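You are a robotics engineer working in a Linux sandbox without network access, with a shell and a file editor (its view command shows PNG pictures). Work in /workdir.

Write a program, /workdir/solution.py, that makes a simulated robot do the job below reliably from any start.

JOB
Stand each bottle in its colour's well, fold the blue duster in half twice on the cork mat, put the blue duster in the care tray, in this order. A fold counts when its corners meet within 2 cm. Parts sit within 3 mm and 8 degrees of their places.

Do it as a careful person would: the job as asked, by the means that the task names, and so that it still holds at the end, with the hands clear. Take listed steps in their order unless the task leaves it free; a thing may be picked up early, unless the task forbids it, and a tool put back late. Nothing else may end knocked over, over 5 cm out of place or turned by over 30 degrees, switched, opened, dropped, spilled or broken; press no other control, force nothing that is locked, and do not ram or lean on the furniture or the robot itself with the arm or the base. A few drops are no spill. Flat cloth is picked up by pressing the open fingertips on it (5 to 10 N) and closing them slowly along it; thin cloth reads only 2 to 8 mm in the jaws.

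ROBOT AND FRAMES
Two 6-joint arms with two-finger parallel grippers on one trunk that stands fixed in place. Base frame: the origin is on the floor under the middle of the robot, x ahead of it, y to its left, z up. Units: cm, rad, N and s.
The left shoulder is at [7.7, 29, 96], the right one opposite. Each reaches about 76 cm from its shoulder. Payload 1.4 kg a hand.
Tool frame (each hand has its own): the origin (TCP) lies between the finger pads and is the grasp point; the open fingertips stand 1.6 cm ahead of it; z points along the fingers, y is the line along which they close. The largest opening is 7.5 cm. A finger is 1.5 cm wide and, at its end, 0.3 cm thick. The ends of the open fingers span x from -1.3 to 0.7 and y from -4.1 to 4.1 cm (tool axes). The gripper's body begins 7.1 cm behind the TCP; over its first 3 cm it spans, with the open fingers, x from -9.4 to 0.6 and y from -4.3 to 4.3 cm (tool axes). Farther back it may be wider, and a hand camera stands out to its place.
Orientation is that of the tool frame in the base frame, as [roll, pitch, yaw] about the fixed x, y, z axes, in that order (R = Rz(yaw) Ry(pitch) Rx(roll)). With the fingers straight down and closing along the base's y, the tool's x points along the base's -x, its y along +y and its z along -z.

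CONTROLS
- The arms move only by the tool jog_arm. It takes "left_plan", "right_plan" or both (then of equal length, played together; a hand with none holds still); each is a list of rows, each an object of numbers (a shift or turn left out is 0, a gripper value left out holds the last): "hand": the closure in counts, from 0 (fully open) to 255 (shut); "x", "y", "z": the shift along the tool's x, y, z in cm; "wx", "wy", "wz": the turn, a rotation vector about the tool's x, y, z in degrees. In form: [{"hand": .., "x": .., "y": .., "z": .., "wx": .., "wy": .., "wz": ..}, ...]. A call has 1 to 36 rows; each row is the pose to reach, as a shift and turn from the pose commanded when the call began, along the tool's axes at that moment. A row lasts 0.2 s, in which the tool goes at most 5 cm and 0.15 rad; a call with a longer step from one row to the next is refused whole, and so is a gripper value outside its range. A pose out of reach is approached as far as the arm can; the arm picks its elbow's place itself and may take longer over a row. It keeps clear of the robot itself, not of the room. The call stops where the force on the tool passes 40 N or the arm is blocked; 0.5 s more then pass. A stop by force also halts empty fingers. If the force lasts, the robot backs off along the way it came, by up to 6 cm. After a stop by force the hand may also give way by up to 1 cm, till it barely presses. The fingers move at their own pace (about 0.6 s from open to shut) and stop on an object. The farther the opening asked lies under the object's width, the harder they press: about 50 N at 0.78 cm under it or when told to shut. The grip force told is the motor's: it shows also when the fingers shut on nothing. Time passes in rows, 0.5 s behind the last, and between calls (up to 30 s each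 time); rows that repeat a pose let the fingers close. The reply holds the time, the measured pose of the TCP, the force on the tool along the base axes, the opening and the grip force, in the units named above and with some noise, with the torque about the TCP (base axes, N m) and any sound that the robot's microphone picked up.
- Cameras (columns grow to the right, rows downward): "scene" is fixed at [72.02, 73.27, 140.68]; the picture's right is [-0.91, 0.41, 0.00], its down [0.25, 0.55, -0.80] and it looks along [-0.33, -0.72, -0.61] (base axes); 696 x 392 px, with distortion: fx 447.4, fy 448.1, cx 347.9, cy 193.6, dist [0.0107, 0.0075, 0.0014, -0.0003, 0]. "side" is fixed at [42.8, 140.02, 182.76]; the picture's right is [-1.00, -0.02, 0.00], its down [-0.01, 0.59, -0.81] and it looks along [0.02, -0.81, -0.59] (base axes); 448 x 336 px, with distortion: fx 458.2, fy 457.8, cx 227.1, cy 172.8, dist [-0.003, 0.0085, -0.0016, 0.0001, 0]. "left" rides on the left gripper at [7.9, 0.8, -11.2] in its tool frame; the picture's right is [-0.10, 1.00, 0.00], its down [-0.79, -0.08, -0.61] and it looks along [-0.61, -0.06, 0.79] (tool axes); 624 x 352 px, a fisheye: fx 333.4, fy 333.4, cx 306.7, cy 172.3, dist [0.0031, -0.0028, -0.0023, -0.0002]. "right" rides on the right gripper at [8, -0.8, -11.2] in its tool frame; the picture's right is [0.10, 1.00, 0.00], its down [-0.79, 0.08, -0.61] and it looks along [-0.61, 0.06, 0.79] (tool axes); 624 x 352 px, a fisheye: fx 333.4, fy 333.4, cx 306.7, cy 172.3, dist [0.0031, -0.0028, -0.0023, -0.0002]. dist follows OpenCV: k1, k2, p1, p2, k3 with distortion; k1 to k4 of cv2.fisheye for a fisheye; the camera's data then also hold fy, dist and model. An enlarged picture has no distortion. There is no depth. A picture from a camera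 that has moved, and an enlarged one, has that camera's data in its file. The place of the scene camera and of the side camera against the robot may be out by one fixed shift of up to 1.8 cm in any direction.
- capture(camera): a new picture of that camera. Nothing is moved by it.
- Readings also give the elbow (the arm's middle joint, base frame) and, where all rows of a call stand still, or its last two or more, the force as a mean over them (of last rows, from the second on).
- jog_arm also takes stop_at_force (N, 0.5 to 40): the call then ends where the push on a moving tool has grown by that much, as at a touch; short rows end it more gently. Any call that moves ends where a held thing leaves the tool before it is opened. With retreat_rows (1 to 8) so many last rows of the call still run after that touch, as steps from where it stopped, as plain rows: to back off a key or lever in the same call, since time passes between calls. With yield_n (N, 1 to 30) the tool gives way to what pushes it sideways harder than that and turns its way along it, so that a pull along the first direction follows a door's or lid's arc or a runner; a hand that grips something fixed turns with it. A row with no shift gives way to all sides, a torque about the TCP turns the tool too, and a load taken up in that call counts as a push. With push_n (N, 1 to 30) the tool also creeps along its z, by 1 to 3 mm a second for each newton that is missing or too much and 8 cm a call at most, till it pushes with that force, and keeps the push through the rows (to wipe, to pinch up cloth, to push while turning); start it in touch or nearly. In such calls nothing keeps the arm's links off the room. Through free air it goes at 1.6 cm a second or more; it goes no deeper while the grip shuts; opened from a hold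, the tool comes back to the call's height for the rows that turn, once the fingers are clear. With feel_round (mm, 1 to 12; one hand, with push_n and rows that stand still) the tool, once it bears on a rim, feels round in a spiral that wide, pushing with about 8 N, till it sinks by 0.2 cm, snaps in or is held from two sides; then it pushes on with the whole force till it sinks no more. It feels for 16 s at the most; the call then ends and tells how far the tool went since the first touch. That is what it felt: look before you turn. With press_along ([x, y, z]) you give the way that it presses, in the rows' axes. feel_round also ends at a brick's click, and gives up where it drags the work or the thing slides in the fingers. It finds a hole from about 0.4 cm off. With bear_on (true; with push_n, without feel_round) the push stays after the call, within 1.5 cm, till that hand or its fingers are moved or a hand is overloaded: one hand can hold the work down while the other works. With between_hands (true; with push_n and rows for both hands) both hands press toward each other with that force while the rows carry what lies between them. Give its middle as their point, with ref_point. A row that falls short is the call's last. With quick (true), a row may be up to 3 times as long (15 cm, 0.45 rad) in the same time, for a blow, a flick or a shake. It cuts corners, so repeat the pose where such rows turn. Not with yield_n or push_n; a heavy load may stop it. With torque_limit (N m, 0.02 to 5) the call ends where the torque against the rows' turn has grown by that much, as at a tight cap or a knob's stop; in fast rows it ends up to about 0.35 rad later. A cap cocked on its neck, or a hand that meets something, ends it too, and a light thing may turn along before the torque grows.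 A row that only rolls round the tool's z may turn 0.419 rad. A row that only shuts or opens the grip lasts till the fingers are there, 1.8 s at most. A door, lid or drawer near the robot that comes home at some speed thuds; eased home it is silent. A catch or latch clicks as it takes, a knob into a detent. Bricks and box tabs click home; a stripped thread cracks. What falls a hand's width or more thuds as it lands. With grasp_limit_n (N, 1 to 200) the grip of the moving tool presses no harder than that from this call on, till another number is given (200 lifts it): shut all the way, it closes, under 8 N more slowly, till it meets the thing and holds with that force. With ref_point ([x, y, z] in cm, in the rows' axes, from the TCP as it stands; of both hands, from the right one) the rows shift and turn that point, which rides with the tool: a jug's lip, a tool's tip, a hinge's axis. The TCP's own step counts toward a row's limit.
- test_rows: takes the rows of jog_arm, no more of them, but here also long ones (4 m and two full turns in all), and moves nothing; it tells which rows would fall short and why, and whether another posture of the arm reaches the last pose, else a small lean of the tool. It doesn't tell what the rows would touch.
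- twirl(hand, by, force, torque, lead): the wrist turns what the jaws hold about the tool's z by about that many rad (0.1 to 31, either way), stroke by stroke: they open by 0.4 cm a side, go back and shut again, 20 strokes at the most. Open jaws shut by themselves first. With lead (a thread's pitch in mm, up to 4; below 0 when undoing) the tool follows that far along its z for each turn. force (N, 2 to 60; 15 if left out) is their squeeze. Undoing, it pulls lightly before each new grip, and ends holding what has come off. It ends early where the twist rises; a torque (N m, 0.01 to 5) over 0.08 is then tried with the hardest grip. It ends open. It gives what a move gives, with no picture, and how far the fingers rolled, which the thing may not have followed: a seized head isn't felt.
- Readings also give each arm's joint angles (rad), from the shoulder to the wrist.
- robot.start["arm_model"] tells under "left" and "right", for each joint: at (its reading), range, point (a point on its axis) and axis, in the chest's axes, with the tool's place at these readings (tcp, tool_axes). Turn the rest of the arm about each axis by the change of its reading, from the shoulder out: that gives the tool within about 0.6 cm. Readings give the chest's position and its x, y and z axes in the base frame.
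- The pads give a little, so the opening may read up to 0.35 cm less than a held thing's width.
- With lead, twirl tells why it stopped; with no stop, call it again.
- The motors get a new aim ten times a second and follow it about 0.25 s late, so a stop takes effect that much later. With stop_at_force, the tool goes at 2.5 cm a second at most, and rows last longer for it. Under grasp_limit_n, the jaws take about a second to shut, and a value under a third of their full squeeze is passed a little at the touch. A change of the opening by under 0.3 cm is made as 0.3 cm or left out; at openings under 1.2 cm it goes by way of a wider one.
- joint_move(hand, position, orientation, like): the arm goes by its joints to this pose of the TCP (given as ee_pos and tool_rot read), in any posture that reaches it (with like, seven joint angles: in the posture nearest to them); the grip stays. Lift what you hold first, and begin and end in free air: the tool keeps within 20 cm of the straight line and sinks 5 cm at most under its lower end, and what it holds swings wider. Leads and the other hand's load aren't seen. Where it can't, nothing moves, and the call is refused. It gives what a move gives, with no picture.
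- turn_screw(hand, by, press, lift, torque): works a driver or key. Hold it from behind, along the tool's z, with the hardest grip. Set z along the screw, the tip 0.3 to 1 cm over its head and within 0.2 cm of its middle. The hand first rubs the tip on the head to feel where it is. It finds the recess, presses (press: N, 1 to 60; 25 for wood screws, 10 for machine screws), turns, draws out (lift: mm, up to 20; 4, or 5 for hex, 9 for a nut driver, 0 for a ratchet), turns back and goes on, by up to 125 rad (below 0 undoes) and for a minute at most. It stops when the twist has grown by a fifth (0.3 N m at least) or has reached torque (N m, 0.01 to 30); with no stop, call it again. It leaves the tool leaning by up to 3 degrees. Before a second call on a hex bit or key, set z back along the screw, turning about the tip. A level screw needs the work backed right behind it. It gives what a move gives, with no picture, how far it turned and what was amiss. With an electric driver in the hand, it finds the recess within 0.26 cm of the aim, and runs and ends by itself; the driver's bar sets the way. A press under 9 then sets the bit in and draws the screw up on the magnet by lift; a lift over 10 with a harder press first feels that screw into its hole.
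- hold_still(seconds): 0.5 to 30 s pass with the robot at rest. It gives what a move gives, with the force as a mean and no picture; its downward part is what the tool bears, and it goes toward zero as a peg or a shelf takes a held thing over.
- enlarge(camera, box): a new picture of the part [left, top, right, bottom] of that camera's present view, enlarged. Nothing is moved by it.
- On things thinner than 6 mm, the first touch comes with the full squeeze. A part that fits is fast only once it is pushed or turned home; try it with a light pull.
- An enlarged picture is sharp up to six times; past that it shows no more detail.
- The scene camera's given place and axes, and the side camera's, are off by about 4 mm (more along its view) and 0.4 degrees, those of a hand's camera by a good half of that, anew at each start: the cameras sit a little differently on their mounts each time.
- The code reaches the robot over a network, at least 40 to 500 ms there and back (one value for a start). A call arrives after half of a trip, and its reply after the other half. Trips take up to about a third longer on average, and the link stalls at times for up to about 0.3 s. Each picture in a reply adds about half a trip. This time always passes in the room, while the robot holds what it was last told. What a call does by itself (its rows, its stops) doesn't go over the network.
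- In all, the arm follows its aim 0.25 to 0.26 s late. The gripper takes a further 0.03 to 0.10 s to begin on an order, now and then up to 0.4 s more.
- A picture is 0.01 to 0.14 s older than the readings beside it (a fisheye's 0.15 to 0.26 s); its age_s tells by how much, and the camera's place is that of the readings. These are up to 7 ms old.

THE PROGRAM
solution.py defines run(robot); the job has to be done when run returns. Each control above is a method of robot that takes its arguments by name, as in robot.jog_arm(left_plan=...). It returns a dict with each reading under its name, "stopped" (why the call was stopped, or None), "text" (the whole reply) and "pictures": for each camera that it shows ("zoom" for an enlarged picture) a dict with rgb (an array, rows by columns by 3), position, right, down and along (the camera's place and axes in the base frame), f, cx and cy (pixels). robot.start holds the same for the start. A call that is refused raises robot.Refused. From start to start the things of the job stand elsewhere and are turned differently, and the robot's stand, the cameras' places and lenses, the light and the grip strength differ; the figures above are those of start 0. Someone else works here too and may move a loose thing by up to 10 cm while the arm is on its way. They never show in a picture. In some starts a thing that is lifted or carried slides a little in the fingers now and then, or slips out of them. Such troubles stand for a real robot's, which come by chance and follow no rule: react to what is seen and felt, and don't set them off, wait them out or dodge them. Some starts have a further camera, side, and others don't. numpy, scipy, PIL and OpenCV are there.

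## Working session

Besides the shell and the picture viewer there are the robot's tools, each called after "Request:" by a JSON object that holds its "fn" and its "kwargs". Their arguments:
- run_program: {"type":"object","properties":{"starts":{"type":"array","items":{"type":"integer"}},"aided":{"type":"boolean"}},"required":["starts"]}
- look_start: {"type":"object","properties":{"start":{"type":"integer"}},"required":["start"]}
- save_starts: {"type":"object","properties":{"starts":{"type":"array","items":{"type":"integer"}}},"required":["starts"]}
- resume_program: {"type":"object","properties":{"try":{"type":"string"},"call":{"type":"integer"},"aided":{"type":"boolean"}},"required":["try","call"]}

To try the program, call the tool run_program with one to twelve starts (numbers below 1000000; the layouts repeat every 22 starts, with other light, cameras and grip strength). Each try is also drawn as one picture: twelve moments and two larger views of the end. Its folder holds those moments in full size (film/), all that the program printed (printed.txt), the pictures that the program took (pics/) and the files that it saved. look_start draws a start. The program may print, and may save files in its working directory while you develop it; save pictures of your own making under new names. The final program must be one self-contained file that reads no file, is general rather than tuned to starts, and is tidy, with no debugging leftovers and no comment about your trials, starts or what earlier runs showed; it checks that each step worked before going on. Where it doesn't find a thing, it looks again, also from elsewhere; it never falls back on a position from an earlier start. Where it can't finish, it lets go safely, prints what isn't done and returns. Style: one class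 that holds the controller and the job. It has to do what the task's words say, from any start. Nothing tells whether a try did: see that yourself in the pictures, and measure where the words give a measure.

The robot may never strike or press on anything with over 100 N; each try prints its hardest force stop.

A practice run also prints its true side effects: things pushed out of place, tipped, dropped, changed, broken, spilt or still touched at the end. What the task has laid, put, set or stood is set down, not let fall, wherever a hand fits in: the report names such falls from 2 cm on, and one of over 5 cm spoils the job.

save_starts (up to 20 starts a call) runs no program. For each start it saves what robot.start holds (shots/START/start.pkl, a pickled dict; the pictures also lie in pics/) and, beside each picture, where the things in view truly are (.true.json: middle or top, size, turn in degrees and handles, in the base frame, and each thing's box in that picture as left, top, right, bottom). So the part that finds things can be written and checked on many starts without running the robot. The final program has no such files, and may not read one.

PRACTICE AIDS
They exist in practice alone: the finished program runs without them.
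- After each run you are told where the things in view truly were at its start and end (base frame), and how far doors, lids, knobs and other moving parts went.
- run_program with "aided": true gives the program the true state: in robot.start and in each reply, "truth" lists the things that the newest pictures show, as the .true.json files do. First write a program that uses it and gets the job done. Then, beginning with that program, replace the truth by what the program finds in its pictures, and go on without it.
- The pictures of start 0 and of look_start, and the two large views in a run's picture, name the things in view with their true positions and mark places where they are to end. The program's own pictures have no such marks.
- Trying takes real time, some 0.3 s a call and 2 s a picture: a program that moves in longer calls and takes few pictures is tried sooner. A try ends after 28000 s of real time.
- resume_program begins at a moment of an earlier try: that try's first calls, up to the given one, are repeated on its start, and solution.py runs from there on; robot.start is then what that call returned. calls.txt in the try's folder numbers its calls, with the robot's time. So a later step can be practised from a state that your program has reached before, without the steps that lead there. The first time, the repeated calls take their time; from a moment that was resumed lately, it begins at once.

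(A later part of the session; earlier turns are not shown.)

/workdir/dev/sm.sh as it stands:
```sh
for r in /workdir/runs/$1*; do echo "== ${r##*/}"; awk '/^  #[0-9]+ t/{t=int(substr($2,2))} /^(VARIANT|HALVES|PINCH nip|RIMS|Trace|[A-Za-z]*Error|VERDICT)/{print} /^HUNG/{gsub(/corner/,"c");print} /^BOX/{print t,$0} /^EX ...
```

```bash
cd /workdir; cat src/40_bottles.py; grep -n "^def " src/10_geom.py
```

```text
    # ------------------------------------------------------------ bottles and wells

    def search_well(self, colour, views, centre, half, step):
        """The best match of a coloured ring at the tray's height, and how much of it shows."""
        grid = at_height(plane_grid(centre, half + 4, step), self.bench + TRAY_HEIGHT)
        radius = norm(plane_grid(np.zeros(2), 4, step))
        ring = (radius > RING_RADII[0]) & (radius < RING_RADII[1])
        around = ~ring & (radius > 1.2) & (radius < 3.6)
        template = (ring / ring.sum() - around / around.sum()).astype(np.float32)
        scores = [cv2.filter2D(shows_colour(sample(view.rgb, project(view, grid)), colour)
                               .astype(np.float32), -1, template) for view in views]
        best = np.argmax(sum(np.maximum(score, 0) for score in scores))
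        return grid.reshape(-1, 3)[best], max(score.flat[best] for score in scores)

    def find_well(self, colour, views):
        """Look for a well's ring and note its place. Tells whether it was seen."""
        place, score = self.search_well(colour, views, self.mat - [0, 20, 0], 45, 0.25)
        if score > 0.25:
            self.wells[colour] = self.search_well(colour, views, place, 0.5, 0.05)[0]
        return score > 0.25

    def search_fallen(self, colour, views, expected=None):
        """The foot and the axis of the best match of a lying bottle, and its scores. With an
        `expected` axis, only those near to it are tried."""
        grid = at_height(plane_grid(self.mat - [0, 20, 0], 45, 0.3), self.bench + 3)
        shares = sum(shows_colour(sample(view.rgb, project(view, grid)), colour) * 1.0 for view in views)
        label = self.ground(grid.reshape(-1, 3)[ndimage.uniform_filter(shares, 11).argmax()])
        matches = []
        angles = np.arange(0, 2 * np.pi, 0.15) if expected is None else bearing(expected) + np.linspace(-0.6, 0.6, 13)
        for axis in at_height(direction(angles).T, 0):
            feet = at_height(plane_grid(label - np.mean(LABEL_SPAN) * axis, 3, 0.3), label[2] + BOTTLE_RADIUS)
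            matches.append((*match_bottle(colour, views, feet, axis), axis))
        return max(matches, key=lambda match: match[1].sum())

    def find_bottle(self, colour, views, expected=None):
        """Look for a bottle and note where it stands or lies. Tells whether it was seen."""
        feet = at_height(plane_grid(self.mat - [0, 20, 0], 42, 0.3), self.bench + TRAY_FLOOR / 2)
        foot, scores = match_bottle(colour, views, feet, UP)
        self.lying.pop(colour, None)
        if colour in self.dropped:
            end, lying_scores, axis = self.search_fallen(colour, views, expected)
            self.note("fallen?", scores, lying_scores, foot, end, axis)
            if lying_scores.sum() > scores.sum() and lying_scores.max() > 0.45:
                end, axis, _ = fit_rims(colour, views, bottle_rim, end, axis, [0.6, 0.6, 0.2, 0.08])
                self.lying[colour] = end, unit(axis * [1, 1, 0])
                self.bottles.pop(colour, None)
                return True
        if scores.max() > 0.45:
            foot = at_height(foot, self.bench + TRAY_FLOOR) if colour in self.seated else self.ground(foot)
            self.bottles[colour] = fit_rims(colour, views, bottle_rim, foot, UP, [0.6, 0.6, 0.2, 1e-3])[0]
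        return scores.max() > 0.45

    def find_tray(self, views):
        """Find the wells, by their rings or the bottles in them, and from these the tray.

        Tells whether all were seen."""
        for colour in COLOURS:
            if not (self.find_bottle if colour in self.seated else self.find_well)(colour, views):
                return False
            if colour in self.seated:
                self.wells[colour] = at_height(self.bottles[colour], self.bench + TRAY_HEIGHT)
        rings = np.array(list(self.wells.values()))[:, :2]
        middle = rings.mean(0)
        if norm(rings - middle).max() > 9:
            return False
        away = across(np.linalg.svd(rings - middle)[2][0])
        away *= np.sign(away @ middle)
        self.tray = SimpleNamespace(middle=middle - WELLS_FROM_TRAY_MIDDLE * away,
                                    bed=middle - WELLS_FROM_TRAY_BED * away, yaw=bearing(away))
        return True

    def find_kit(self, views, held=None):
        """Find the tray and the bottles. Tells whether all were seen."""
        loose = [colour for colour in COLOURS if colour not in self.seated and colour != held]
        return self.find_tray(views) and all(self.find_bottle(colour, views) for colour in loose)

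    def seek_kit(self):
        """Look for bottles and tray, from more and more places till all are found."""
        for heading in (None, 0.3, -0.1, 0.7):
            if heading is not None:
                self.travel({"right": self.lookout("right", heading)}, FULL_OPENING)
            if norm(self.views["right"].tool[0] - self.reading("right")[0]) > 0.5:
                self.look("right")
            if self.find_kit([*map(self.look, self.fixed), self.views["right"]]):
                return
        raise Unfinished("a bottle or its well was not found")

    def room(self, pose, opening, colour):
        """Least gap between the right hand and all but one bottle, less for want of reach."""
        gap = self.clearance(*self.body("right", pose, opening), ignore=colour)
        return min(gap, 1.5) + 20 * min(self.margin("right", pose) - 0.12, 0)

    def best_hold(self, colour, foot, tilt):
        """The roomiest pose of this lean round a bottle standing at `foot`, and its merit."""
        point, options = foot + BOTTLE_GRASP_HEIGHT * UP, []
        for aside in (0, 0.2, -0.2, 0.4, -0.4, 0.65, -0.65, 1.0, -1.0):
            axes = tool_axes(self.outward("right", point) + aside, tilt)
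            places = point, point + CARRY_HEIGHT * UP, point - STAND_OFF * axes[:, 2]
            room = min(self.room((place, axes), BOTTLE_OPENING, colour) for place in places)
            options.append((room - 0.5 * abs(aside), (point, axes)))
        return max(options, key=lambda option: option[0])

    def plan_bottle(self, colour):
        """The best lean to take a bottle and to stand it in its well, and its merit."""
        feet = self.bottles[colour], at_height(self.wells[colour], self.bench + TRAY_FLOOR)
        steepest = FLATTEST_HOLD if self.past_rim(feet[0]) > 0 else 1.1
        return max((min(self.best_hold(colour, foot, tilt)[0] for foot in feet) - 0.4 * abs(tilt - 0.45)
                    - 0.5 * (tilt > FLATTEST_HOLD), tilt) for tilt in np.arange(0.05, steepest, 0.1))

    def take_bottle(self, colour, tilt):
        """Come up to a bottle, look again, and grip it. Tells whether it is held."""
        point, axes = self.best_hold(colour, self.bottles[colour], tilt)[1]
        self.travel({"right": (point - STAND_OFF * axes[:, 2], axes)}, BOTTLE_OPENING)
        expected, view = self.bottles[colour], self.look("right")
        self.find_bottle(colour, [view])
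        found = self.bottles.get(colour, expected)
        if found is expected or norm(found - expected) > 1.5:
            self.stand_back(colour)
            return False
        point = self.ground(found) + BOTTLE_GRASP_HEIGHT * UP
        if self.move({"right": [(point, axes)]}, speed=2.5) is None:
            self.settle({"right": (point, axes)}, 0.25)
            self.set_fingers(["right"], 0, grasp_limit_n=BOTTLE_GRIP)
            if self.holds_bottle():
                del self.bottles[colour]
                up = self.pose("right")[1][2]
                self.grip = -BOTTLE_GRASP_HEIGHT * up, up
                return True
        self.let_go_of_bottle()
        self.stand_back(colour)
        return False

    def stand_back(self, colour):
        """After a mishap with a bottle, go where the hand's camera overlooks the tray."""
        self.dropped.add(colour)
        self.travel({"right": self.overlook("right", self.tray.middle)}, FULL_OPENING)

    def holds_bottle(self):
        return abs(self.opening("right") - 2 * BOTTLE_RADIUS) < 0.6

    def let_go_of_bottle(self, opening=BOTTLE_OPENING - 0.5):
        self.set_fingers(["right"], opening)
        self.shift("right", -STAND_OFF * self.pose("right")[1][:, 2])

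    def watch_bottle(self, colour):
        """Note how the held bottle sits in the fingers, as its foot and its axis in tool axes."""
        view, (position, axes), fits = self.look("right"), self.pose("right"), []
        for slide in (0, 1.5, 3.0, 4.5):
            fits.append(fit_rims(colour, [view], bottle_rim,
                                 position + axes @ (self.grip[0] - slide * self.grip[1]),
                                 axes @ self.grip[1], [0.5, 0.5, 0.7, 0.06]))
            if fits[-1][2] > 0.7:
                break
        foot, axis, share = max(fits, key=lambda fit: fit[2])
        if share > 0.55:
            self.grip = (foot - position) @ axes, axis @ axes
        self.note("held", self.grip[0], axis, [fit[2] for fit in fits], self.slide())

    def slide(self):
        """How far the held bottle has slid down in the fingers."""
        return -self.grip[0] @ self.grip[1] - BOTTLE_GRASP_HEIGHT

    def bottle_path(self, goal):
        """Poses that take the held bottle to this one, round what stands in the way."""
        position, axes = self.pose("right")
        start, spin = at_height(position, goal[0][2]), turn_vector(axes.T @ goal[1])
        vias = at_height(plane_grid((start + goal[0]) / 2, 12, 4), start[2]).reshape(-1, 3)
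        ways = [[via] for via in sorted(vias, key=lambda p: norm(p - start) + norm(p - goal[0]))]
        for way in ways + [[place + BOTTLE_HEIGHT * UP for place in (start, goal[0])]]:
            places = np.array([start, *way, goal[0]])
            parts = np.r_[0, np.cumsum(norm(np.diff(places, axis=0)))] + 1e-6
            path = [(np.array([np.interp(part, parts, values) for values in places.T]),
                     axes @ turn(spin * part / parts[-1]))
                    for part in np.linspace(0, parts[-1], int(parts[-1] / 2.1) + 2)]
            if all(self.clearance(pose[0][None] - 2 * UP, BOTTLE_RADIUS) > 1.2
                   and self.room(pose, 2 * BOTTLE_RADIUS, None) > 0.3 for pose in path[2:-1]):
                break
        return path

    def carry_bottle(self, colour, goal):
        """Take the held bottle to a pose, low over the bench. Wherever it could catch on the tray,
        go in short legs and look before each whether it has slid; if it has slid far, stop where
        it can be stood. Tells whether it got there."""
        path = self.bottle_path(goal)
        risky = [abs(self.past_rim(position)) < BOTTLE_RADIUS + 1 for position, _ in path]
        stops = [0]
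        for k in range(1, len(path)):
            if risky[k] and (len(stops) == 1 or k - stops[-1] > 1):
                stops.append(k)
        for first, last in zip(stops, stops[1:] + [len(path)]):
            before = self.slide()
            if first:
                self.watch_bottle(colour)
                if self.slide() > LONGEST_SLIDE and not risky[first - 1]:
                    return False
            leg = path[first - (first > 0 and self.slide() > before + 0.5):last]
            self.move({"right": [(position + self.slide() * UP, axes) for position, axes in leg]})
            if not self.holds_bottle():
                return False
        return True

    def sight_well(self, colour):
        """The middle of the well's ring in the last picture of the held bottle, or None."""
        view, (position, axes) = self.views["right"], self.pose("right")
        girth = at_height(direction(np.arange(0, 2 * np.pi, 0.4)).T, 0) * (BOTTLE_RADIUS + 0.12)
        blank_out(view, np.array([position + axes @ (self.grip[0] + z * self.grip[1]) + girth
                                  for z in (0, CAP_SPAN[0])]))
        ring = self.search_well(colour, [view], self.wells[colour], 2.0, 0.1)[0]
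        ring, _, share = fit_rims(colour, [view], ring_rim, ring, UP, [0.6, 0.6, 0.4, 1e-3])
        self.note("ring", ring, ring - self.wells[colour], share)
        return ring if share > 0.15 else None

    def lower_bottle(self, ring):
        """Lower the held bottle into the ring, and up again if it meets the rim. Tells if it's in."""
        axes, grip = self.pose("right")[1], self.grip
        lean = np.cross(axes @ grip[1], UP)
        axes = turn(unit(lean) * max(norm(lean) - 0.025, 0)) @ axes

        def step_to(height):
            self.move({"right": [(ring + height * UP - axes @ grip[0], axes)]}, speed=0.7)
            position, turned = self.pose("right")
            self.note("step", height, position + turned @ grip[0] - ring)
            return position + turned @ grip[0] - ring

        off = step_to(1.4)
        for _ in range(6):
            if norm(off[:2]) < 0.15 and off[2] < 0.8 or norm(off[:2]) > 1:
                break
            off = step_to(max(min(off[2] - 0.4, 0.7), min(off[2], 0.3)))
        depth = TRAY_HEIGHT - TRAY_FLOOR
        if norm(off[:2]) < 0.5 and any(step_to(-1.0)[2] < -0.55 for _ in range(2)):
            if any(step_to(-depth - 0.1)[2] < 0.6 - depth for _ in range(2)):
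                return True
        self.shift("right", (1.8 - off[2] + depth) * UP)
        return False

    def bring_bottle(self, colour, tilt, short):
        """Carry the held bottle to a place this far short of its well, and look at it there.

        Tells whether it got there."""
        floor = at_height(self.wells[colour], self.bench + TRAY_FLOOR)
        point, axes = self.best_hold(colour, floor, tilt)[1]
        point = point + at_height(-short * direction(self.tray.yaw), CARRY_HEIGHT)
        if not self.carry_bottle(colour, (point, axes)):
            return False
        self.watch_bottle(colour)
        return True

    def seat_bottle(self, colour, tilt):
        """Carry the held bottle over the tray's floor, look whether the tray is still there, put
        the bottle in its well and let go. Where that fails, the bottle has slid, or the hand lies
        too flat to see the well, stand it on the tray's floor to be taken anew."""
        for attempt in range(4):
            if (not self.bring_bottle(colour, tilt, 12) or tilt > FLATTEST_HOLD
                    or self.slide() > LONGEST_SLIDE or attempt == 3):
                break
            self.find_kit([self.look(name) for name in self.fixed], colour)
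            if not self.bring_bottle(colour, tilt, 0):
                break
            ring = self.sight_well(colour)
            if self.slide() <= LONGEST_SLIDE and ring is not None and self.lower_bottle(ring):
                self.let_go_of_bottle()
                foot, axis, share = fit_rims(colour, [self.look("right")], bottle_rim,
                                             self.ground(ring), UP, [0.5, 0.5, 0.7, 0.01])
                self.note("seated", foot - self.ground(ring), axis, share)
                if share > 0.3 and norm(foot - self.ground(ring)) < 1.2:
                    self.seated.add(colour)
                    self.dropped.discard(colour)
                return
            if not self.holds_bottle():
                break
        if self.holds_bottle():
            self.set_bottle_down()
        self.let_go_of_bottle()
        self.stand_back(colour)

    def set_bottle_down(self):
        (position, axes), (foot, axis) = self.pose("right"), self.grip
        floor = self.ground(position + axes @ foot)
        axes = turn(np.cross(axes @ axis, UP)) @ axes
        for height in (1.2, -0.2):
            self.move({"right": [(floor + height * UP - axes @ foot, axes)]}, speed=1.0)

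    def holds_on_fallen(self, colour):
        """Ways to grip a lying bottle by its body or its cap: their merits, the poses, and the
        widths that the fingers meet."""
        foot, axis = self.lying[colour]
        side = np.cross(UP, axis)
        for (height, radius), along, aside, sense in itertools.product(
                ((7.0, BOTTLE_RADIUS), (CAP_MIDDLE, CAP_RADIUS)), (0.7, 0.4, 0, -0.4, -0.8),
                (0, 0.3, -0.3, 0.6, -0.6), (1, -1)):
            axes = turn(axis * aside) @ turn(side * along) @ np.c_[-sense * axis, sense * side, -UP]
            point = foot + height * axis - 0.7 * axes[:, 2]
            if radius == BOTTLE_RADIUS or along < 0.5:
                room = min(self.room((point - back * axes[:, 2], axes), 2 * radius + 1, None)
                           for back in (0, STAND_OFF))
                yield min(room, 0.6) - 0.3 * abs(aside) + 0.2 * radius, (point, axes), 2 * radius

    def plan_raising(self, colour):
        """The best hold on a lying bottle, its width, and the pose that then stands it on the
        tray's floor. Where none does, that pose lays it across the floor for a better hold."""
        foot, axis = self.lying[colour]
        ahead, options = at_height(direction(self.tray.yaw), 0), []
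        frame, left = np.c_[axis, np.cross(UP, axis), UP], np.cross(UP, ahead)
        floors = [self.ground(self.tray.bed) + x * ahead + y * left for x, y in ((0, 0), (-2, 6), (-2, -6))]
        ends = [(0, floor, turn(UP * spin) @ np.c_[UP, left, -ahead])
                for floor in floors for spin in np.arange(0, 2 * np.pi, 0.35)]
        ends += [(-0.8, floor - 5.4 * way + BOTTLE_RADIUS * UP, np.c_[way, np.cross(UP, way), UP])
                 for floor in floors[:1] for way in (left, -left)]
        for merit, (point, axes), width in sorted(self.holds_on_fallen(colour), key=lambda hold: -hold[0]):
            for bonus, end, turned in ends:
                if options and merit + bonus <= max(option[0] for option in options):
                    continue
                goal = end + turned @ frame.T @ (point - foot), turned @ frame.T @ axes
                room = min(self.room((place, goal[1]), width + 1, None) for place in (
                    goal[0], goal[0] + SWING_HEIGHT * UP, goal[0] - STAND_OFF * goal[1][:, 2]))
                options.append((merit + bonus + min(room - 0.4, 0), (point, axes), width, goal))
        return max(options, key=lambda option: option[0])

    def raise_bottle(self, colour):
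        """Take a fallen bottle, turn it in the air and set it down in the tray."""
        merit, (point, axes), width, goal = self.plan_raising(colour)
        self.note("raising", merit, point, stance_of(axes), width, goal[0], stance_of(goal[1]))
        self.travel({"right": (point - STAND_OFF * axes[:, 2], axes)}, BOTTLE_OPENING)
        foot, axis = self.lying[colour]
        if self.find_bottle(colour, [self.look("right")], axis) and colour in self.lying:
            (seen_foot, seen_axis), height = self.lying[colour], (point - foot) @ axis
            shift = seen_foot - foot + height * (seen_axis - axis)
            if norm(shift) < 2 and seen_axis @ axis > 0.95:
                point, axes = point + shift * [1, 1, 0], turn(np.cross(axis, seen_axis)) @ axes
                for back in (3.0, 0.0):
                    self.move({"right": [(point - back * axes[:, 2], axes)]}, 2.0, width + 1)
                    self.settle({"right": (point - back * axes[:, 2], axes)}, 0.25)
                self.set_fingers(["right"], 0, grasp_limit_n=BOTTLE_GRIP)
                if abs(self.opening("right") - width) < 0.6 and not self.shift("right", SWING_HEIGHT * UP):
                    if not self.travel({"right": (goal[0] + SWING_HEIGHT * UP, goal[1])}):
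                        for height, speed in ((1.5, 3.0), (-0.2, 0.8)):
                            self.move({"right": [(goal[0] + height * UP, goal[1])]}, speed)
                self.let_go_of_bottle(width + 1.5)
        self.stand_back(colour)

    def stand_bottles(self):
        for _ in range(24):
            self.seek_kit()
            self.seated |= {colour for colour, foot in self.bottles.items()
                            if norm(foot[:2] - self.wells[colour][:2]) < 1.2}
            if len(self.seated) == len(COLOURS):
                return
            if self.lying:
                self.raise_bottle(next(iter(self.lying)))
                continue
            plans = {colour: self.plan_bottle(colour) for colour in COLOURS if colour not in self.seated}
            colour = max(plans, key=lambda c: plans[c][0] - 0.02 * self.bottles[c][0])
            self.note("plans", plans)
            if self.take_bottle(colour, plans[colour][1]):
                self.seat_bottle(colour, plans[colour][1])
        raise Unfinished("a bottle could not be stood in its well")
3:def norm(v):
7:def unit(v):
12:def turn(vector):
17:def turn_vector(matrix):
21:def wrap(angle, period=2 * np.pi):
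25:def bearing(v):
29:def direction(angle):
33:def across(v):
38:def at_height(xy, z):
43:def rectangle(centre, yaw, size):
48:def tool_axes(heading, tilt, roll=0.0):
53:def stance_axes(stance):
58:def stance_of(axes):
63:def upright(facing, lean=0.0):
68:def gaps_between(first, second):
73:def make_row(shift=(0, 0, 0), spin=(0, 0, 0), opening=None):
82:def arm_geometry(model, chest):
99:def link_angles(arm, position, axes):
119:def inverse(arm, position, axes):
126:def forward(arm, joints):
136:def arm_corners(arm, position, axes):
148:def true_pose(arm, error, position, axes):
161:def read_pose(arm, error, position, axes):
172:def project(view, points):
189:def sight_lines(view, pixels):
196:def back_project(view, pixels, z):
202:def sample(image, pixels):
208:def plane_grid(centre, half, step):
214:def warmth(rgb):
219:def shows_colour(rgb, colour):
231:def bottle_rim(view, foot, axis):
255:def match_bottle(colour, views, feet, axis):
276:def ring_rim(view, centre, axis):
284:def blank_out(view, points):
292:def fit_rims(colour, views, rims, origin, axis, spread):
323:def rim_edges(view, colour, rim, inside, reach):
343:def mat_edge_rays(view, corners, reach):
378:def edge_misfit(position, axes, rays, ends):
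```

```bash
cd /workdir; sed -n '/def fold_in_half/,/def take_middle/p' bak/src_091/60_fold.py; ls bak; ls bak/src_091; sh dev/sm.sh 091 | head -150
```

```text
    def fold_in_half(self, duster, box):
        """Pinch the open duster at both ends of its middle line and lift that, so that the halves
        hang side by side; then lay them down toward the robot. Tells whether it came to that."""
        if not self.pinch_middle({hand: ridge(box.at(0.5, 0.5 + side * 0.43), -side * box.left, 4.5)
                                  for hand, side in SIDES.items()}, duster, 2.5):
            return False
        self.stage("pinched1")
        span = norm(self.tip("left") - self.tip("right"))
        skew = self.v["skew"]
        way, crease = direction(skew), self.work_place() + [self.v["out1"], DUSTER_SIDE / 2 - 1]
        lanes = {hand: crease + side * span / 2 * across(way) for hand, side in SIDES.items()}

        def leaning(lean):
            return {hand: np.r_[lean * way, skew - side * np.pi / 2] for hand, side in SIDES.items()}

        self.sweep({hand: self.tip(hand)[:2] for hand in HANDS}, way, [(0, 16)], None, 3)
        self.sweep(lanes, way, [(14, 17.5)], leaning(0.2), 3)
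        self.stage("hung1")
        self.sweep(lanes, way, [(13, 14), (8.5, 8), (3.5, 4), (0, 2.5)], leaning(self.v['lean1']), 3)
        held = self.holds_duster(*HANDS)
        self.release(dict.fromkeys(HANDS, -1.5 * way), 3.0)
        self.duster_place = crease + (HALF_SIDE / 2 - 2) * way
        return held

    def iron_corners(self, duster, box):
        """Stroke the open duster's curled corners flat: one finger holds, the other goes outward."""
        for shares in ((1, 1), (1, 0), (0, 1), (0, 0)):
            hand, (short, inward) = HANDS[1 - shares[1]], shortfall(duster, box, shares)
            self.short(box, shares, short, "before")
            if short > self.v["short"] or shares[0] == 0:
                start = max(5.6, 2 * short + 1.5)
                spot = scoop(box.at(*shares), inward, start, 1.3, step=-0.1, end=min(start - self.v["stop"], 7.3))
                self.try_pinch({hand: spot}, duster, 3.0)
                self.stage("ironed", at=box.at(*shares), size=16)
                self.short(box, shares, short, "after")
                self.travel({hand: self.lookout(hand, 0.1)}, FULL_OPENING)

    def nip(self, hand, place, height, stance):
        """Straddle a standing ridge from above and shut the fingers on it."""
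        poses = [self.tip_pose(self.on_mat(place, level), stance) for level in (4, height + 1, height)]
        self.move({hand: poses[:2]}, 2.0)
        self.settle({hand: poses[2]}, 0.2)
        self.jog({hand: [make_row(opening=opening) for opening in (4, 3, 2, 1, 0)]})
        self.set_fingers([hand], 0)
        self.note("PINCH nip", hand, self.opening(hand), self.tip(hand) - self.mat)
        return self.opening(hand) > TWO_LAYERS

    def raise_ridge(self, duster, box):
        """Take the halved duster at both ends of a ridge across its middle. Returns the hands'
        stances, or None.

        Only at the first crease does a pinch take both layers. The ridge that it leaves is pinched
        again, farther and farther along, as far as the free edges."""
        v, facing, start = self.v, bearing(box.ahead), box.at(0, 0.5)
        if not self.pinch_middle({"left": ridge(start + 0.4 * box.ahead, box.ahead, v["width2"])}, duster, 1.5):
            return None
        start += box.left * ((self.tip("left")[:2] - start) @ box.left)
        for distance, height in v["walk"]:
            place = start + distance * box.ahead
            stance = self.stances_for([{"left": self.on_mat(place, height)}], {"left": upright(facing)},
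                                      {"left": self.stance("left")}, ["left"])[0]["left"]
            self.set_fingers(["left"], 5.0)
            self.shift("left", 1.5 * UP)
            self.nip("left", place, height, stance)
            self.shift("left", v["lift2"] * UP)
        view, rest = self.look("left"), box.size[0] - distance
        seen = self.rim_seen(view, place + np.outer([-8, -6, 6, 8], box.left) - box.ahead, box.ahead) - 1
        self.note("RIMS", seen - rest, *[self.rim_seen(view, (place + 6 * way)[None], way) for way in (box.left, -box.left)])
        self.stage("walked2", at=duster.middle, size=32)
        rim = place + (rest + np.clip(np.nan_to_num(seen - rest, nan=-1.5), -3, 1)) * box.ahead
        places = {"left": rim - v["insets"][0] * box.ahead, "right": rim - (box.size[0] - v["insets"][1]) * box.ahead}
        above = {"left": self.on_mat(places["left"], 1.5), "right": self.on_mat(places["right"] - 3 * box.ahead, 5)}
        stances, lack = self.stances_for([{hand: self.on_mat(places[hand], 1.5) for hand in HANDS}, above],
                                         dict.fromkeys(HANDS, upright(facing)), level=HANDS)
        self.note("stances", {h: np.degrees(v).round() for h, v in stances.items()}, lack)
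        self.set_fingers(["left"], 5.0)
        self.shift("left", 1.0 * UP)
        if not self.nip("left", places["left"], v["heights"][0], stances["left"]):
            return None
        self.travel({"right": self.tip_pose(above["right"], stances["right"])}, 5.0)
        return stances if self.nip("right", places["right"], v["heights"][1], stances["right"]) else None

    def fold_strip(self, duster, box):
        """Fold the halved duster in the same way, and lay it down toward the tray. Tells whether
        it came to that."""
        v = self.v
        if not (stances := self.raise_ridge(duster, box)):
            return False
        self.stage("pinched2", at=duster.middle, size=26)
        span = norm((self.tip("left") - self.tip("right"))[:2]) + v["taut"]
        way, near = box.left, self.tip("right")[:2] - v["back2"] * box.left
        lanes = {"left": near + span * box.ahead, "right": near}
        self.sweep(lanes, way, [(v["back2"], 8), (14, 17.5)], stances, 3)
        self.stage("hung2", at=near + [6, 15], size=30)
        self.sweep(lanes, way, [(12.5, 14), (8, 8), (3, 4), (0, v["end2"])],
                   {hand: stance + np.r_[v["roll2"] * way, 0] for hand, stance in stances.items()}, 3)
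        self.stage("laid2", at=near + [6, 8], size=22)
        held = self.holds_duster(*HANDS)
        self.release(dict.fromkeys(HANDS, -v["wipe2"] * way), 3.0)
        self.duster_place = near + span / 2 * box.ahead + (HALF_SIDE / 2 - 1) * way
        self.lead({"right": [self.tip("right") + at_height(-8 * box.ahead - 6 * way, 4)]}, {"right": self.stance("right")})
        return held

    def stow(self, duster, box):
        """Take the folded duster by the corner where its creases meet, since all layers are joined
        there, and draw it over the rim into the tray. Tells whether it came to that."""
        v = self.v
        short, inward = shortfall(duster, box, (0, 0))
        spot = scoop(box.at(0, 0) + short * inward, inward, v["bite3"], v["bite3"] + 1.8, step=0.3)
        if not self.try_pinch({"right": spot}, duster, 1.5):
            return False
        self.stage("pinched3", at=duster.middle, size=22)
        facing = self.stance("right")[2]
        self.sweep({"right": self.tip("right")[:2]}, -inward, [(2, 3), (5, v["high3"])], {"right": np.r_[0.3 * inward, facing]})
        self.find_tray([self.look(name) for name in self.fixed])
        axes = np.array([direction(self.tray.yaw), across(direction(self.tray.yaw))])
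        self.lead({"right": [self.on_mat(self.tray.bed + np.array(place) @ axes, height) for *place, height in v["path3"]]},
                  {"right": np.r_[v["lean3"] * unit(axes.sum(0)), self.tray.yaw - np.pi / 4]}, 2.5)
        held = self.holds_duster("right")
        self.duster_place = self.tray.bed
        self.stage("in3")
        self.release({"right": -v["wipe3"] * unit(axes.sum(0))}, 3.0)
        return held

    def look_into_tray(self):
        self.travel({"right": self.reachable("right", at_height(self.tray.bed - [8, 0], self.bench + 22), 0.0)}, FULL_OPENING)
        return self.look_at_duster(["right"])

    def fold_and_stow_duster(self):
        folds, keeper, ironed = 0, None, False
        for _ in range(self.rounds):
            if self.state["t"] > self.v["until"] + 120 * folds:
                break
            if not keeper:
                self.let_go(HANDS)
            duster = self.survey_duster(keeper)
            box = box_of(duster)
            shown = folds_shown(box)
            self.note("BOX", folds, keeper, shown, box.at(0, 0) - self.mat[:2], np.degrees(bearing(box.ahead)), box.size, box.filled)
            self.stage("survey%d" % folds, at=duster.middle, size=32)
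            if keeper and duster.area > 0.7 * DUSTER_SIDE ** 2:
                keeper = None
            elif folds == 2 and box.size.max() < 19:
                self.save()
                self.peek("left", box.at(1, 1))
                if self.stow(duster, box):
                    box = box_of(self.look_into_tray())
                    self.note("BOX tray", box.at(0.5, 0.5) - self.tray.bed, np.degrees(bearing(box.ahead)), box.size, box.filled)
                    self.stage("tray", at=self.tray.bed, size=26)
                    return
            elif folds and shown == 1:
                self.save()
                folds = 1 + self.fold_strip(duster, box)
            elif shown == 0 and not keeper and not ironed:
                self.iron_corners(duster, box)
                ironed = True
            elif shown == 0 and not keeper:
                self.save()
                folds = int(self.fold_in_half(duster, box))
            else:
                folds, ironed, keeper = 0, False, self.spread(duster, keeper)
        raise Unfinished("the duster could not be folded and put in the tray")
src_082
src_086
src_087
src_088
src_089
src_091
src_092
00_head.py
10_geom.py
20_outline.py
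30_ctl.py
40_bottles.py
50_duster.py
60_fold.py
== 091_start154
VARIANT {lean1: 0.85}
168 BOX 0 None None [ 0.14 -8.46] 3.01 [ 8.84 17.68] 0.76
HUNG span 34.5 left w0.3 c1 d2.1 right w0.15 c3 d2.0
232 BOX 0 left None [ -0.65 -15.89] 41.63 [20.81 24.35] 0.68
HUNG span 20.4 left w0.3 c1 d2.2 right w0.15 c0 d0.4
298 BOX 0 right None [-15.98 -12.18] -20.26 [21.62 24.06] 0.95
HUNG span 25.1 left w0.17 c3 d1.0 right w0.15 c0 d0.6
344 BOX 0 None 0 [-20.41 -19.58] -1.12 [29.27 29.31] 1.01
386 BOX 0 None 0 [-20.61 -19.67] -1.35 [29.36 29.5 ] 1.00
HALVES left 6.97 7.00 -0.03
HALVES right 7.23 7.63 -0.40
438 BOX 1 None 1 [ -8.26 -20.03] 26.13 [14.6 29.58] 1.00
 EXP survey1 [ 2.7 3. 29.2 29.4 29.6 30. ]
HALVES left 5.87 7.37 -1.50
PINCH nip left 0.35 [-10.55 -4.11 1. ]
PINCH nip left 0.35 [-6.89 -2.39 1.36]
RIMS -2.10 4.80 8.10
PINCH nip left 0.47 [-5.27 -1.75 1.49]
PINCH nip right 0.30 [-15.17 -6.72 1.3 ]
 EXP laid2 [2. 2.1 2.6 3.1 3.8 5.1]
539 BOX 2 None None [ -8.15 -21.05] 33.69 [14.59 15.64] 0.93
 EXP survey2 [2.1 2.3 2.6 3.2 3.8 5.2]
577 BOX tray [-3.62 0.61] 6.84 [17.25 19.91] 0.94
 EXP tray [2.5 3.1 3.4 3.5 4.3 4.5]
== 091_start155
VARIANT {lean1: 0.55, roll2: 0.70}
#177 STOP stopped in row 5 (right hand): the arm was blocked; the commanded pose is now the mea
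338 BOX 0 None None [-10.01 -8.1 ] -45.00 [11.53 18.54] 0.85
HUNG span 32.5 left w0.32 c1 d3.7 right w0.17 c3 d0.9
391 BOX 0 left None [-18.45 -2.32] -35.77 [25.11 21.06] 0.71
HUNG span 23.0 left w0.32 c1 d3.9 right w0.17 c2 d1.1
Traceback (most recent call last):
== 091_start156
VARIANT {lean1: 0.85, width2: 5.50, path3: ((0, 14, 11), (0, 6, 10), (-1.50, 0, 7), (-4, -4, 4.20), (-6.20, -6.20, 2.60))}
254 BOX 0 None None [ -6.87 -11.94] -1.51 [ 9.42 21.29] 0.85
HUNG span 31.3 left w0.24 c1 d1.4 right w0.21 c3 d5.1
310 BOX 0 left None [ -0.04 -19.24] 42.41 [21.1 24.34] 0.71
HUNG span 21.2 left w0.24 c1 d1.4 right w0.14 c2 d0.6
358 BOX 0 right 0 [-20.23 -12.59] -12.20 [28.39 29.35] 0.97
370 BOX 0 None 0 [-20.11 -12.56] -11.92 [28.75 29.2 ] 0.97
Traceback (most recent call last):
== 091_start157
VARIANT {lean1: 0.55, width2: 5.50}
147 BOX 0 None None [ 0.93 -18.26] 39.59 [17.01 14.25] 0.79
HUNG span 33.4 left w0.4 c1 d0.6 right w0.17 c3 d0.5
198 BOX 0 left None [ 4.21 -17.38] 40.43 [21.75 26.89] 0.78
HUNG span 21.0 left w0.4 c1 d0.6 right w0.18 c2 d1.2
240 BOX 0 right None [-15.04 -9.67] -16.49 [25.34 28.9 ] 0.94
251 BOX 0 None None [-15.08 -9.82] -16.83 [25.94 29.03] 0.93
HUNG span 26.5 left w0.1 c0 d0.3 right w0.22 c3 d1.1
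297 BOX 0 left None [-12.77 -22.89] 8.58 [25.94 29.18] 0.99
307 BOX 0 None 0 [-12.69 -22.97] 8.90 [29.39 29.22] 0.99
377 BOX 0 None 0 [-12.24 -23.51] 10.01 [29.3 29.23] 0.99
HALVES left 6.50 6.37 0.13
HALVES right 6.93 7.23 -0.30
448 BOX 1 None 1 [ -3.95 -19.72] 26.34 [14.37 29.6 ] 1.01
 EXP survey1 [ 0.7 0.7 28.2 28.8 28.9 29.5]
HALVES left 7.23 6.50 0.73
PINCH nip left 0.34 [-5.98 -4.29 1.15]
PINCH nip left 0.33 [-2.53 -2.59 1.29]
RIMS -1.62 6.00 6.10
PINCH nip left 0.40 [-0.67 -1.7 1.46]
PINCH nip right 0.34 [-10.4 -6.65 1.31]
 EXP laid2 [0.6 1.1 1.4 1.7 1.9 3. ]
525 BOX 2 None 2 [ -5.6 -20.71] 28.52 [14.79 14.79] 1.00
 EXP survey2 [0.6 0.9 1.4 1.5 1.9 2.8]
554 BOX tray [-0.28 -2.68] -7.43 [16.41 16.97] 1.00
 EXP tray [0.2 0.3 0.5 0.7 0.8 0.8]
== 091_start158
VARIANT {lean1: 0.85, roll2: 0.70}
140 BOX 0 None None [ 2.99 -11.37] 19.83 [ 8.43 19.97] 0.91
162 BOX 0 None None [ 2.99 -11.63] 23.53 [ 8.71 20.38] 0.91
HUNG span 0.0 left w0.27 c1 d3.3
192 BOX 0 left None [-19.39 -12.59] -36.57 [14.17 19.54] 0.83
HUNG span 31.7 left w0.27 c1 d3.3 right w0.17 c3 d4.8
242 BOX 0 right None [-18.04 -21.79] -5.91 [16.86 29.97] 0.77
HUNG span 22.8 left w0.15 c2 d0.5 right w0.17 c3 d5.4
281 BOX 0 left 0 [-22.41 -21.09] 0.00 [29.2 29.2] 0.96
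291 BOX 0 None 0 [-22.49 -21.1 ] 0.00 [29.2 29.4] 0.99
362 BOX 0 None 0 [-22.46 -20.58] -0.53 [29.4 29.36] 1.00
HALVES left 7.20 6.80 0.40
HALVES right 7.30 7.60 -0.30
420 BOX 1 None 1 [ -9.07 -20.08] 25.35 [14.02 29.67] 0.99
 EXP survey1 [ 1.3 2.5 27.3 28.5 28.8 30. ]
HALVES left 6.00 6.87 -0.87
PINCH nip left 0.31 [-10.96 -4.3 0.9 ]
PINCH nip left 0.27 [-7.47 -2.74 1.27]
RIMS -1.42 6.00 6.40
PINCH nip left 0.26 [-5.66 -1.9 1.44]
493 BOX 1 None None [-12.58 -17.98] 24.98 [15.06 23.12] 0.96
 EXP survey1 [ 0.8 2.4 22.7 23. 24.4 24.7]
HUNG span 31.1 left w0.17 c2 d0.5 right w0.2 c3 d11.6
Traceback (most recent call last):
== 091_start159
VARIANT {lean1: 0.55, path3: ((0, 14, 11), (0, 6, 10), (-1.50, 0, 7), (-4, -4, 4.20), (-6.20, -6.20, 2.60))}
194 BOX 0 None None [ 1.92 -12.29] 2.94 [ 8.72 20.07] 0.88
HUNG span 0.0 left w0.18 c1 d1.8
229 BOX 0 left None [-17.92 -20.57] 24.57 [23.16 13.95] 0.81
HUNG span 34.6 left w0.18 c1 d1.8 right w0.22 c3 d4.3
273 BOX 0 right None [ -7.99 -29.97] 23.75 [23.47 28.11] 0.75
HUNG span 27.9 left w0.13 c0 d0.4 right w0.24 c3 d4.2
319 BOX 0 None None [-23.22 -20.67] -9.87 [25.54 28.99] 0.92
HUNG span 30.9 left w0.18 c0 d1.8 right w0.15 c3 d8.0
364 BOX 0 left None [-14.46 -24.92] 22.20 [25.05 28.89] 0.86
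373 BOX 0 None None [-14.23 -24.87] 22.89 [24.77 29.14] 0.87
HUNG span 40.3 left w0.22 c0 d2.5 right w0.15 c2 d1.1
Traceback (most recent call last):
== 091_start160
VARIANT {lean1: 0.85, width2: 5.50}
250 BOX 0 None None [ -8.65 -14.46] 5.44 [ 8.37 19.67] 0.89
HUNG span 28.8 left w0.27 c1 d2.5 right w0.29 c3 d5.7
301 BOX 0 left None [-4.93 -1.49] -45.00 [22.75 22.63] 0.77
HUNG span 20.7 left w0.27 c1 d2.1 right w0.15 c0 d0.3
382 BOX 0 right None [-10.16 -13.2 ] -16.39 [20.39 23.12] 0.90
HUNG span 23.9 left w0.17 c3 d3.0 right w0.15 c0 d0.4
Traceback (most recent call last):
== 091_start161
VARIANT {lean1: 0.55, width2: 5.50, roll2: 0.70}
171 BOX 0 None None [-13.26 -10.35] -24.54 [ 9.58 20.97] 0.82
HUNG span 39.5 left w0.2 c1 d0.5 right w0.2 c3 d0.3
222 BOX 0 left None [-14.24 0.21] -41.19 [28.77 25.98] 0.71
HUNG span 26.2 left w0.2 c1 d0.3 right w0.12 c2 d0.7
260 BOX 0 right None [-14.29 -15.64] -8.60 [24.55 28.8 ] 0.98
270 BOX 0 None None [-14.49 -15.8 ] -9.34 [25.26 29.04] 0.98
HUNG span 26.1 left w0.15 c0 d0.3 right w0.28 c3 d0.8
323 BOX 0 None 0 [-14.63 -20.1 ] 0.00 [29.2 29.6] 1.00
377 BOX 0 None 0 [-14.97 -19.91] -0.77 [29.49 29.56] 1.00
HALVES left 6.73 6.97 -0.23
HALVES right 7.37 7.47 -0.10
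424 BOX 1 None 1 [ -3.91 -19.62] 26.82 [14.85 29.33] 1.00
 EXP survey1 [ 0.8 1.2 28.4 28.8 29.2 29.6]
HALVES left 7.70 7.67 0.03
PINCH nip left 0.30 [-6.05 -4.28 0.92]
PINCH nip left 0.25 [-2.67 -2.45 1.19]
RIMS -0.58 7.70 7.60
PINCH nip left 0.30 [ 0.64 -0.92 1.58]
#293 STOP stopped in row 2 (right hand): the force on the tool passed its limit at 40 N (the re
PINCH nip right 0.00 [-10.05 -7.26 0.3 ]
502 BOX 1 None None [ -4.87 -17.18] 26.57 [15.29 25.85] 0.97
 EXP survey1 [ 0.4 0.7 26. 26.3 26.5 26.8]
HUNG span 29.8 left w0.23 c0 d0.7 right w0.25 c2 d11.0
Traceback (most recent call last):
== 091_start162
VARIANT {lean1: 0.85, path3: ((0, 14, 11), (0, 6, 10), (-1.50, 0, 7), (-4, -4, 4.20), (-6.20, -6.20, 2.60))}
#57 STOP stopped in row 1 (right hand): the force on the tool passed its limit at 40 N (the re
278 BOX 0 None None [ 5.07 -12.11] 40.68 [ 8.46 21.79] 0.86
HUNG span 26.5 left w0.37 c1 d5.7 right w0.16 c3 d4.5
330 BOX 0 left None [ 2.62 -16.78] 33.86 [14.4 25.37] 0.81
HUNG span 17.4 left w0.25 c1 d5.6 right w0.16 c0 d0.9
```

```bash
cd /workdir/dev; sh sm.sh 092 | grep -v HUNG | grep -v "BOX 0" | head -130
```

```text
== 092_start176
VARIANT {}
Traceback (most recent call last):
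== 092_start177
VARIANT {walk: ((5, 1.20), (9, 1.50), (12.50, 1.30)), lean2: 0.90}
HALVES left 6.90 7.10 -0.20
HALVES right 7.13 7.17 -0.03
271 BOX 1 None 1 [-15.51 -20.09] 0.00 [14.6 29.6] 0.99 [0.99 0.57 0.14 0.57]
 EXP survey1 [ 0.3 0.6 28.6 28.9 29.2 29.5]
HALVES left 7.07 6.70 0.37
PINCH nip left 0.36 [-10.63 -5.31 0.96] [0. 0. 0.]
PINCH nip left 0.30 [-6.42 -5.39 1.43] [ 0. -0. 0.]
PINCH nip left 0.39 [-3.07 -5.25 0.92] [ 0.57 -0. 0.01]
RIMS 6.20 5.70
PINCH nip left 0.33 [-13.54 -5.4 0.95] [40.11 -0. 0. ]
 EXP lifted2 [0.9 1. 1.6 1.7 1.8 2.5]
 EXP laid2 [0.4 0.7 1. 1.5 1.6 2.3]
372 BOX 2 None 2 [-17.05 -20.54] -1.91 [14.73 15.7 ] 0.99 [0.69 0.85 0.95 0.91]
 EXP survey2 [0.4 0.8 1. 1.5 1.5 2.2]
 EXP lifted2 [0.8 0.8 1.6 2.5 3. 3.8]
 EXP laid2 [0.5 0.6 1. 1.1 1.2 1.7]
411 BOX 2 None 2 [-15.21 -17.49] 0.00 [14.8 15.2] 0.99 [0.57 0.85 0.85 0.71]
 EXP survey2 [0.5 0.5 1. 1.1 1.2 1.7]
443 BOX tray [-0.78 -1.67] 2.60 [16.34 17.26] 0.98
 EXP tray [0.4 0.7 0.9 0.9 1.2 1.6]
== 092_start178
VARIANT {lean1: 0.85, walk: ((6, 1.10))}
HALVES left 6.93 7.03 -0.10
HALVES right 7.20 7.30 -0.10
197 BOX 1 None 1 [-13.96 -21.17] 1.74 [14.36 29.96] 0.98 [ 0.94 1.84 -0.1 0.91]
 EXP survey1 [ 1.3 1.9 27.3 28.6 29.2 30.5]
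HALVES left 7.37 6.70 0.67
PINCH nip left 0.29 [-8.49 -5.91 0.84] [-0. 0. 1.74]
RIMS 7.50 7.80
PINCH nip left 0.35 [-12.54 -6.1 0.93] [40.09 1.21 1.74]
 EXP lifted2 [0.8 2.9 3.3 3.8 4.9 5.7]
 EXP laid2 [1.9 4.2 5.2 5.2 5.5 6.2]
268 BOX 2 None None [-15.46 -19.28] -5.10 [14.41 16.91] 0.97 [0.89 1.3 0.75 1.03]
 EXP survey2 [1.9 4.3 5.2 5.3 5.5 6.3]
 EXP lifted2 [ 0.3 2.5 2.6 10.1 10.4 12.3]
 EXP laid2 [ 1.3 2.4 3.6 12.4 13. 15.1]
300 BOX 2 None None [-11.76 -20.26] 17.53 [14.27 18.88] 0.95 [1.33 0.61 0.75 2.61]
 EXP survey2 [ 1.3 2.3 3.5 12.4 13. 15. ]
327 BOX tray [-1.05 0.03] -7.35 [16.07 23.17] 0.86
 EXP tray [ 1.9 4. 5.7 7.6 11.5 13.1]
== 092_start179
VARIANT {lean1: 0.85, lean2: 0.90, bias2: 1.00}
Traceback (most recent call last):
== 092_start180
VARIANT {walk: ((5, 1.20), (9, 1.50), (12.50, 1.30))}
HALVES left 7.10 6.10 1.00
HALVES right 7.13 6.67 0.47
259 BOX 1 None 1 [-16.29 -19.8 ] -1.97 [14.55 29.5 ] 1.00 [0.89 0.42 0.76 0.2 ]
 EXP survey1 [ 0.1 0.4 29.2 29.3 29.4 29.5]
HALVES left 7.57 6.57 1.00
PINCH nip left 0.91 [-10.85 -5.16 0.94] [ 0. 0. -1.97]
PINCH nip left 0.32 [-6.87 -5.44 1.2 ] [ 0. 0. -1.97]
PINCH nip left 0.35 [-3. -5.9 1.9] [ 5.45 -0.18 -1.92]
RIMS 6.80 6.20
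PINCH nip left 0.35 [-13.87 -5.12 1.06] [40.08 -1.38 -1.97]
 EXP lifted2 [1.8 2. 2.7 3.1 3.6 5. ]
 EXP laid2 [1.3 1.7 1.9 2.2 2.8 3. ]
344 BOX 2 None 2 [-16.16 -17.22] -10.30 [14.26 14.5 ] 0.96 [0.76 1.07 1.34 0.54]
 EXP survey2 [1.4 1.8 1.8 2.3 2.8 3.1]
#220 STOP stopped in row 6 (right hand): the arm was blocked (forearm on something outside); th
 EXP lifted2 [1.9 2.5 4.3 4.4 4.5 4.8]
 EXP laid2 [0.8 0.9 5. 5.7 5.9 6.6]
378 BOX 2 None None [-14.98 -17.18] 2.96 [14.49 16.81] 0.91 [2.43 1.5 1.54 1.04]
 EXP survey2 [0.8 1. 5. 5.8 5.9 6.7]
408 BOX tray [-4.03 1.51] 3.58 [17.44 19.02] 0.92
 EXP tray [0.4 0.8 5.9 6. 6.2 6.2]
== 092_start181
VARIANT {walk: ((6, 1.10)), lean2: 0.90}
HALVES left 7.47 7.03 0.43
HALVES right 7.00 7.13 -0.13
331 BOX 1 None 1 [-15.13 -19.95] 1.70 [14.54 29.5 ] 1.01 [ 0.44 0.68 0.2 -0.07]
 EXP survey1 [ 0. 0.8 28.6 28.6 29.4 29.4]
HALVES left 7.47 6.47 1.00
PINCH nip left 0.36 [-9.53 -5.11 0.82] [ 0. -0. 1.7]
RIMS 6.10 6.20
PINCH nip left 0.38 [-13.42 -5.43 1.01] [40.09 1.19 1.7 ]
 EXP lifted2 [0.8 1.3 1.4 2.6 3.4 3.7]
 EXP laid2 [1.4 1.7 2.8 2.9 3.3 3.8]
395 BOX 2 None None [-17.02 -18.18] -15.15 [14.91 15.23] 0.94 [1.37 0.8 1.73 0.96]
 EXP survey2 [1.4 1.6 2.7 2.8 3.3 3.8]
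 EXP lifted2 [0.8 1.1 1.1 2. 2.1 2.7]
 EXP laid2 [1.2 1.3 2.5 3.5 3.6 3.9]
432 BOX 2 None None [-14.75 -18.61] -5.95 [14. 15.96] 0.99 [0.81 0.52 0.44 1.43]
 EXP survey2 [1.1 1.4 2.5 3.4 3.8 4. ]
464 BOX tray [-1.59 -1.54] 2.20 [16.19 18.12] 0.96
 EXP tray [0.7 1.6 1.6 2.3 2.6 3.1]
== 092_start182
VARIANT {lean1: 0.85}
HALVES left 6.93 6.70 0.23
HALVES right 7.00 7.47 -0.47
277 BOX 1 None 1 [-11.09 -19.64] 0.92 [14.41 29.5 ] 1.00 [0.22 0.57 0.09 0.24]
 EXP survey1 [ 0. 0.4 29.2 29.2 29.5 29.5]
HALVES left 7.30 6.20 1.10
PINCH nip left 0.40 [-6.29 -4.84 1.12] [-0. 0. 0.92]
PINCH nip left 0.33 [-2.42 -4.65 1.31] [-0. 0. 0.92]
RIMS 7.50 4.50
PINCH nip left 0.36 [-9.11 -4.94 1.11] [40.1 0.65 0.92]
 EXP lifted2 [1.1 1.1 1.7 2.1 2.4 3.5]
 EXP laid2 [0.4 2.3 2.5 2.5 4.8 5. ]
352 BOX 2 None None [-13.62 -18.98] -2.73 [15.08 16.05] 1.00 [0.28 0.64 0.76 0.92]
 EXP survey2 [0.3 2.3 2.3 2.6 4.8 4.8]
 EXP lifted2 [0.7 1.3 1.4 1.9 2.5 3.2]
 EXP laid2 [0.5 2.8 2.9 3.1 5.7 6. ]
392 BOX 2 None None [-12.6 -17.07] -8.82 [14.97 16.24] 0.99 [0.82 0.58 0.51 0.5 ]
 EXP survey2 [0.4 2.9 3. 3.1 5.9 6. ]
424 BOX tray [-0.91 -0.65] 0.80 [16.31 18.79] 0.99
 EXP tray [0.8 1.6 2. 2.7 3.4 4.2]
== 092_start183
VARIANT {lean1: 0.85, walk: ((5, 1.20), (9, 1.50), (12.50, 1.30)), lean2: 0.90, bias2: 1.00}
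HALVES left 6.60 6.80 -0.20
HALVES right 7.10 7.30 -0.20
228 BOX 1 None 1 [-10.32 -19.39] 0.80 [14.67 29.68] 1.01 [0.47 0.69 0.12 0.47]
 EXP survey1 [ 0.2 0.7 28.4 28.6 29.1 29.3]
HALVES left 6.10 7.83 -1.73
263 BOX 1 None None [-11.81 -17.51] -0.49 [15.09 27.19] 0.96 [0.61 0.8 0.45 0.79]
 EXP survey1 [ 0.2 0.6 27.3 27.5 27.9 28.1]
Traceback (most recent call last):
== 092_start184
VARIANT {walk: ((6, 1.10))}
HALVES left 7.13 6.90 0.23
HALVES right 6.80 7.40 -0.60
208 BOX 1 None 1 [-15.77 -19.83] 0.00 [14.4 29.4] 0.99 [1.27 0.57 0. 0.71]
 EXP survey1 [ 0.1 0.8 28.4 28.5 28.9 29. ]
HALVES left 7.03 6.80 0.23
PINCH nip left 0.30 [-9.64 -4.9 1.09] [ 0. -0. 0.]
```

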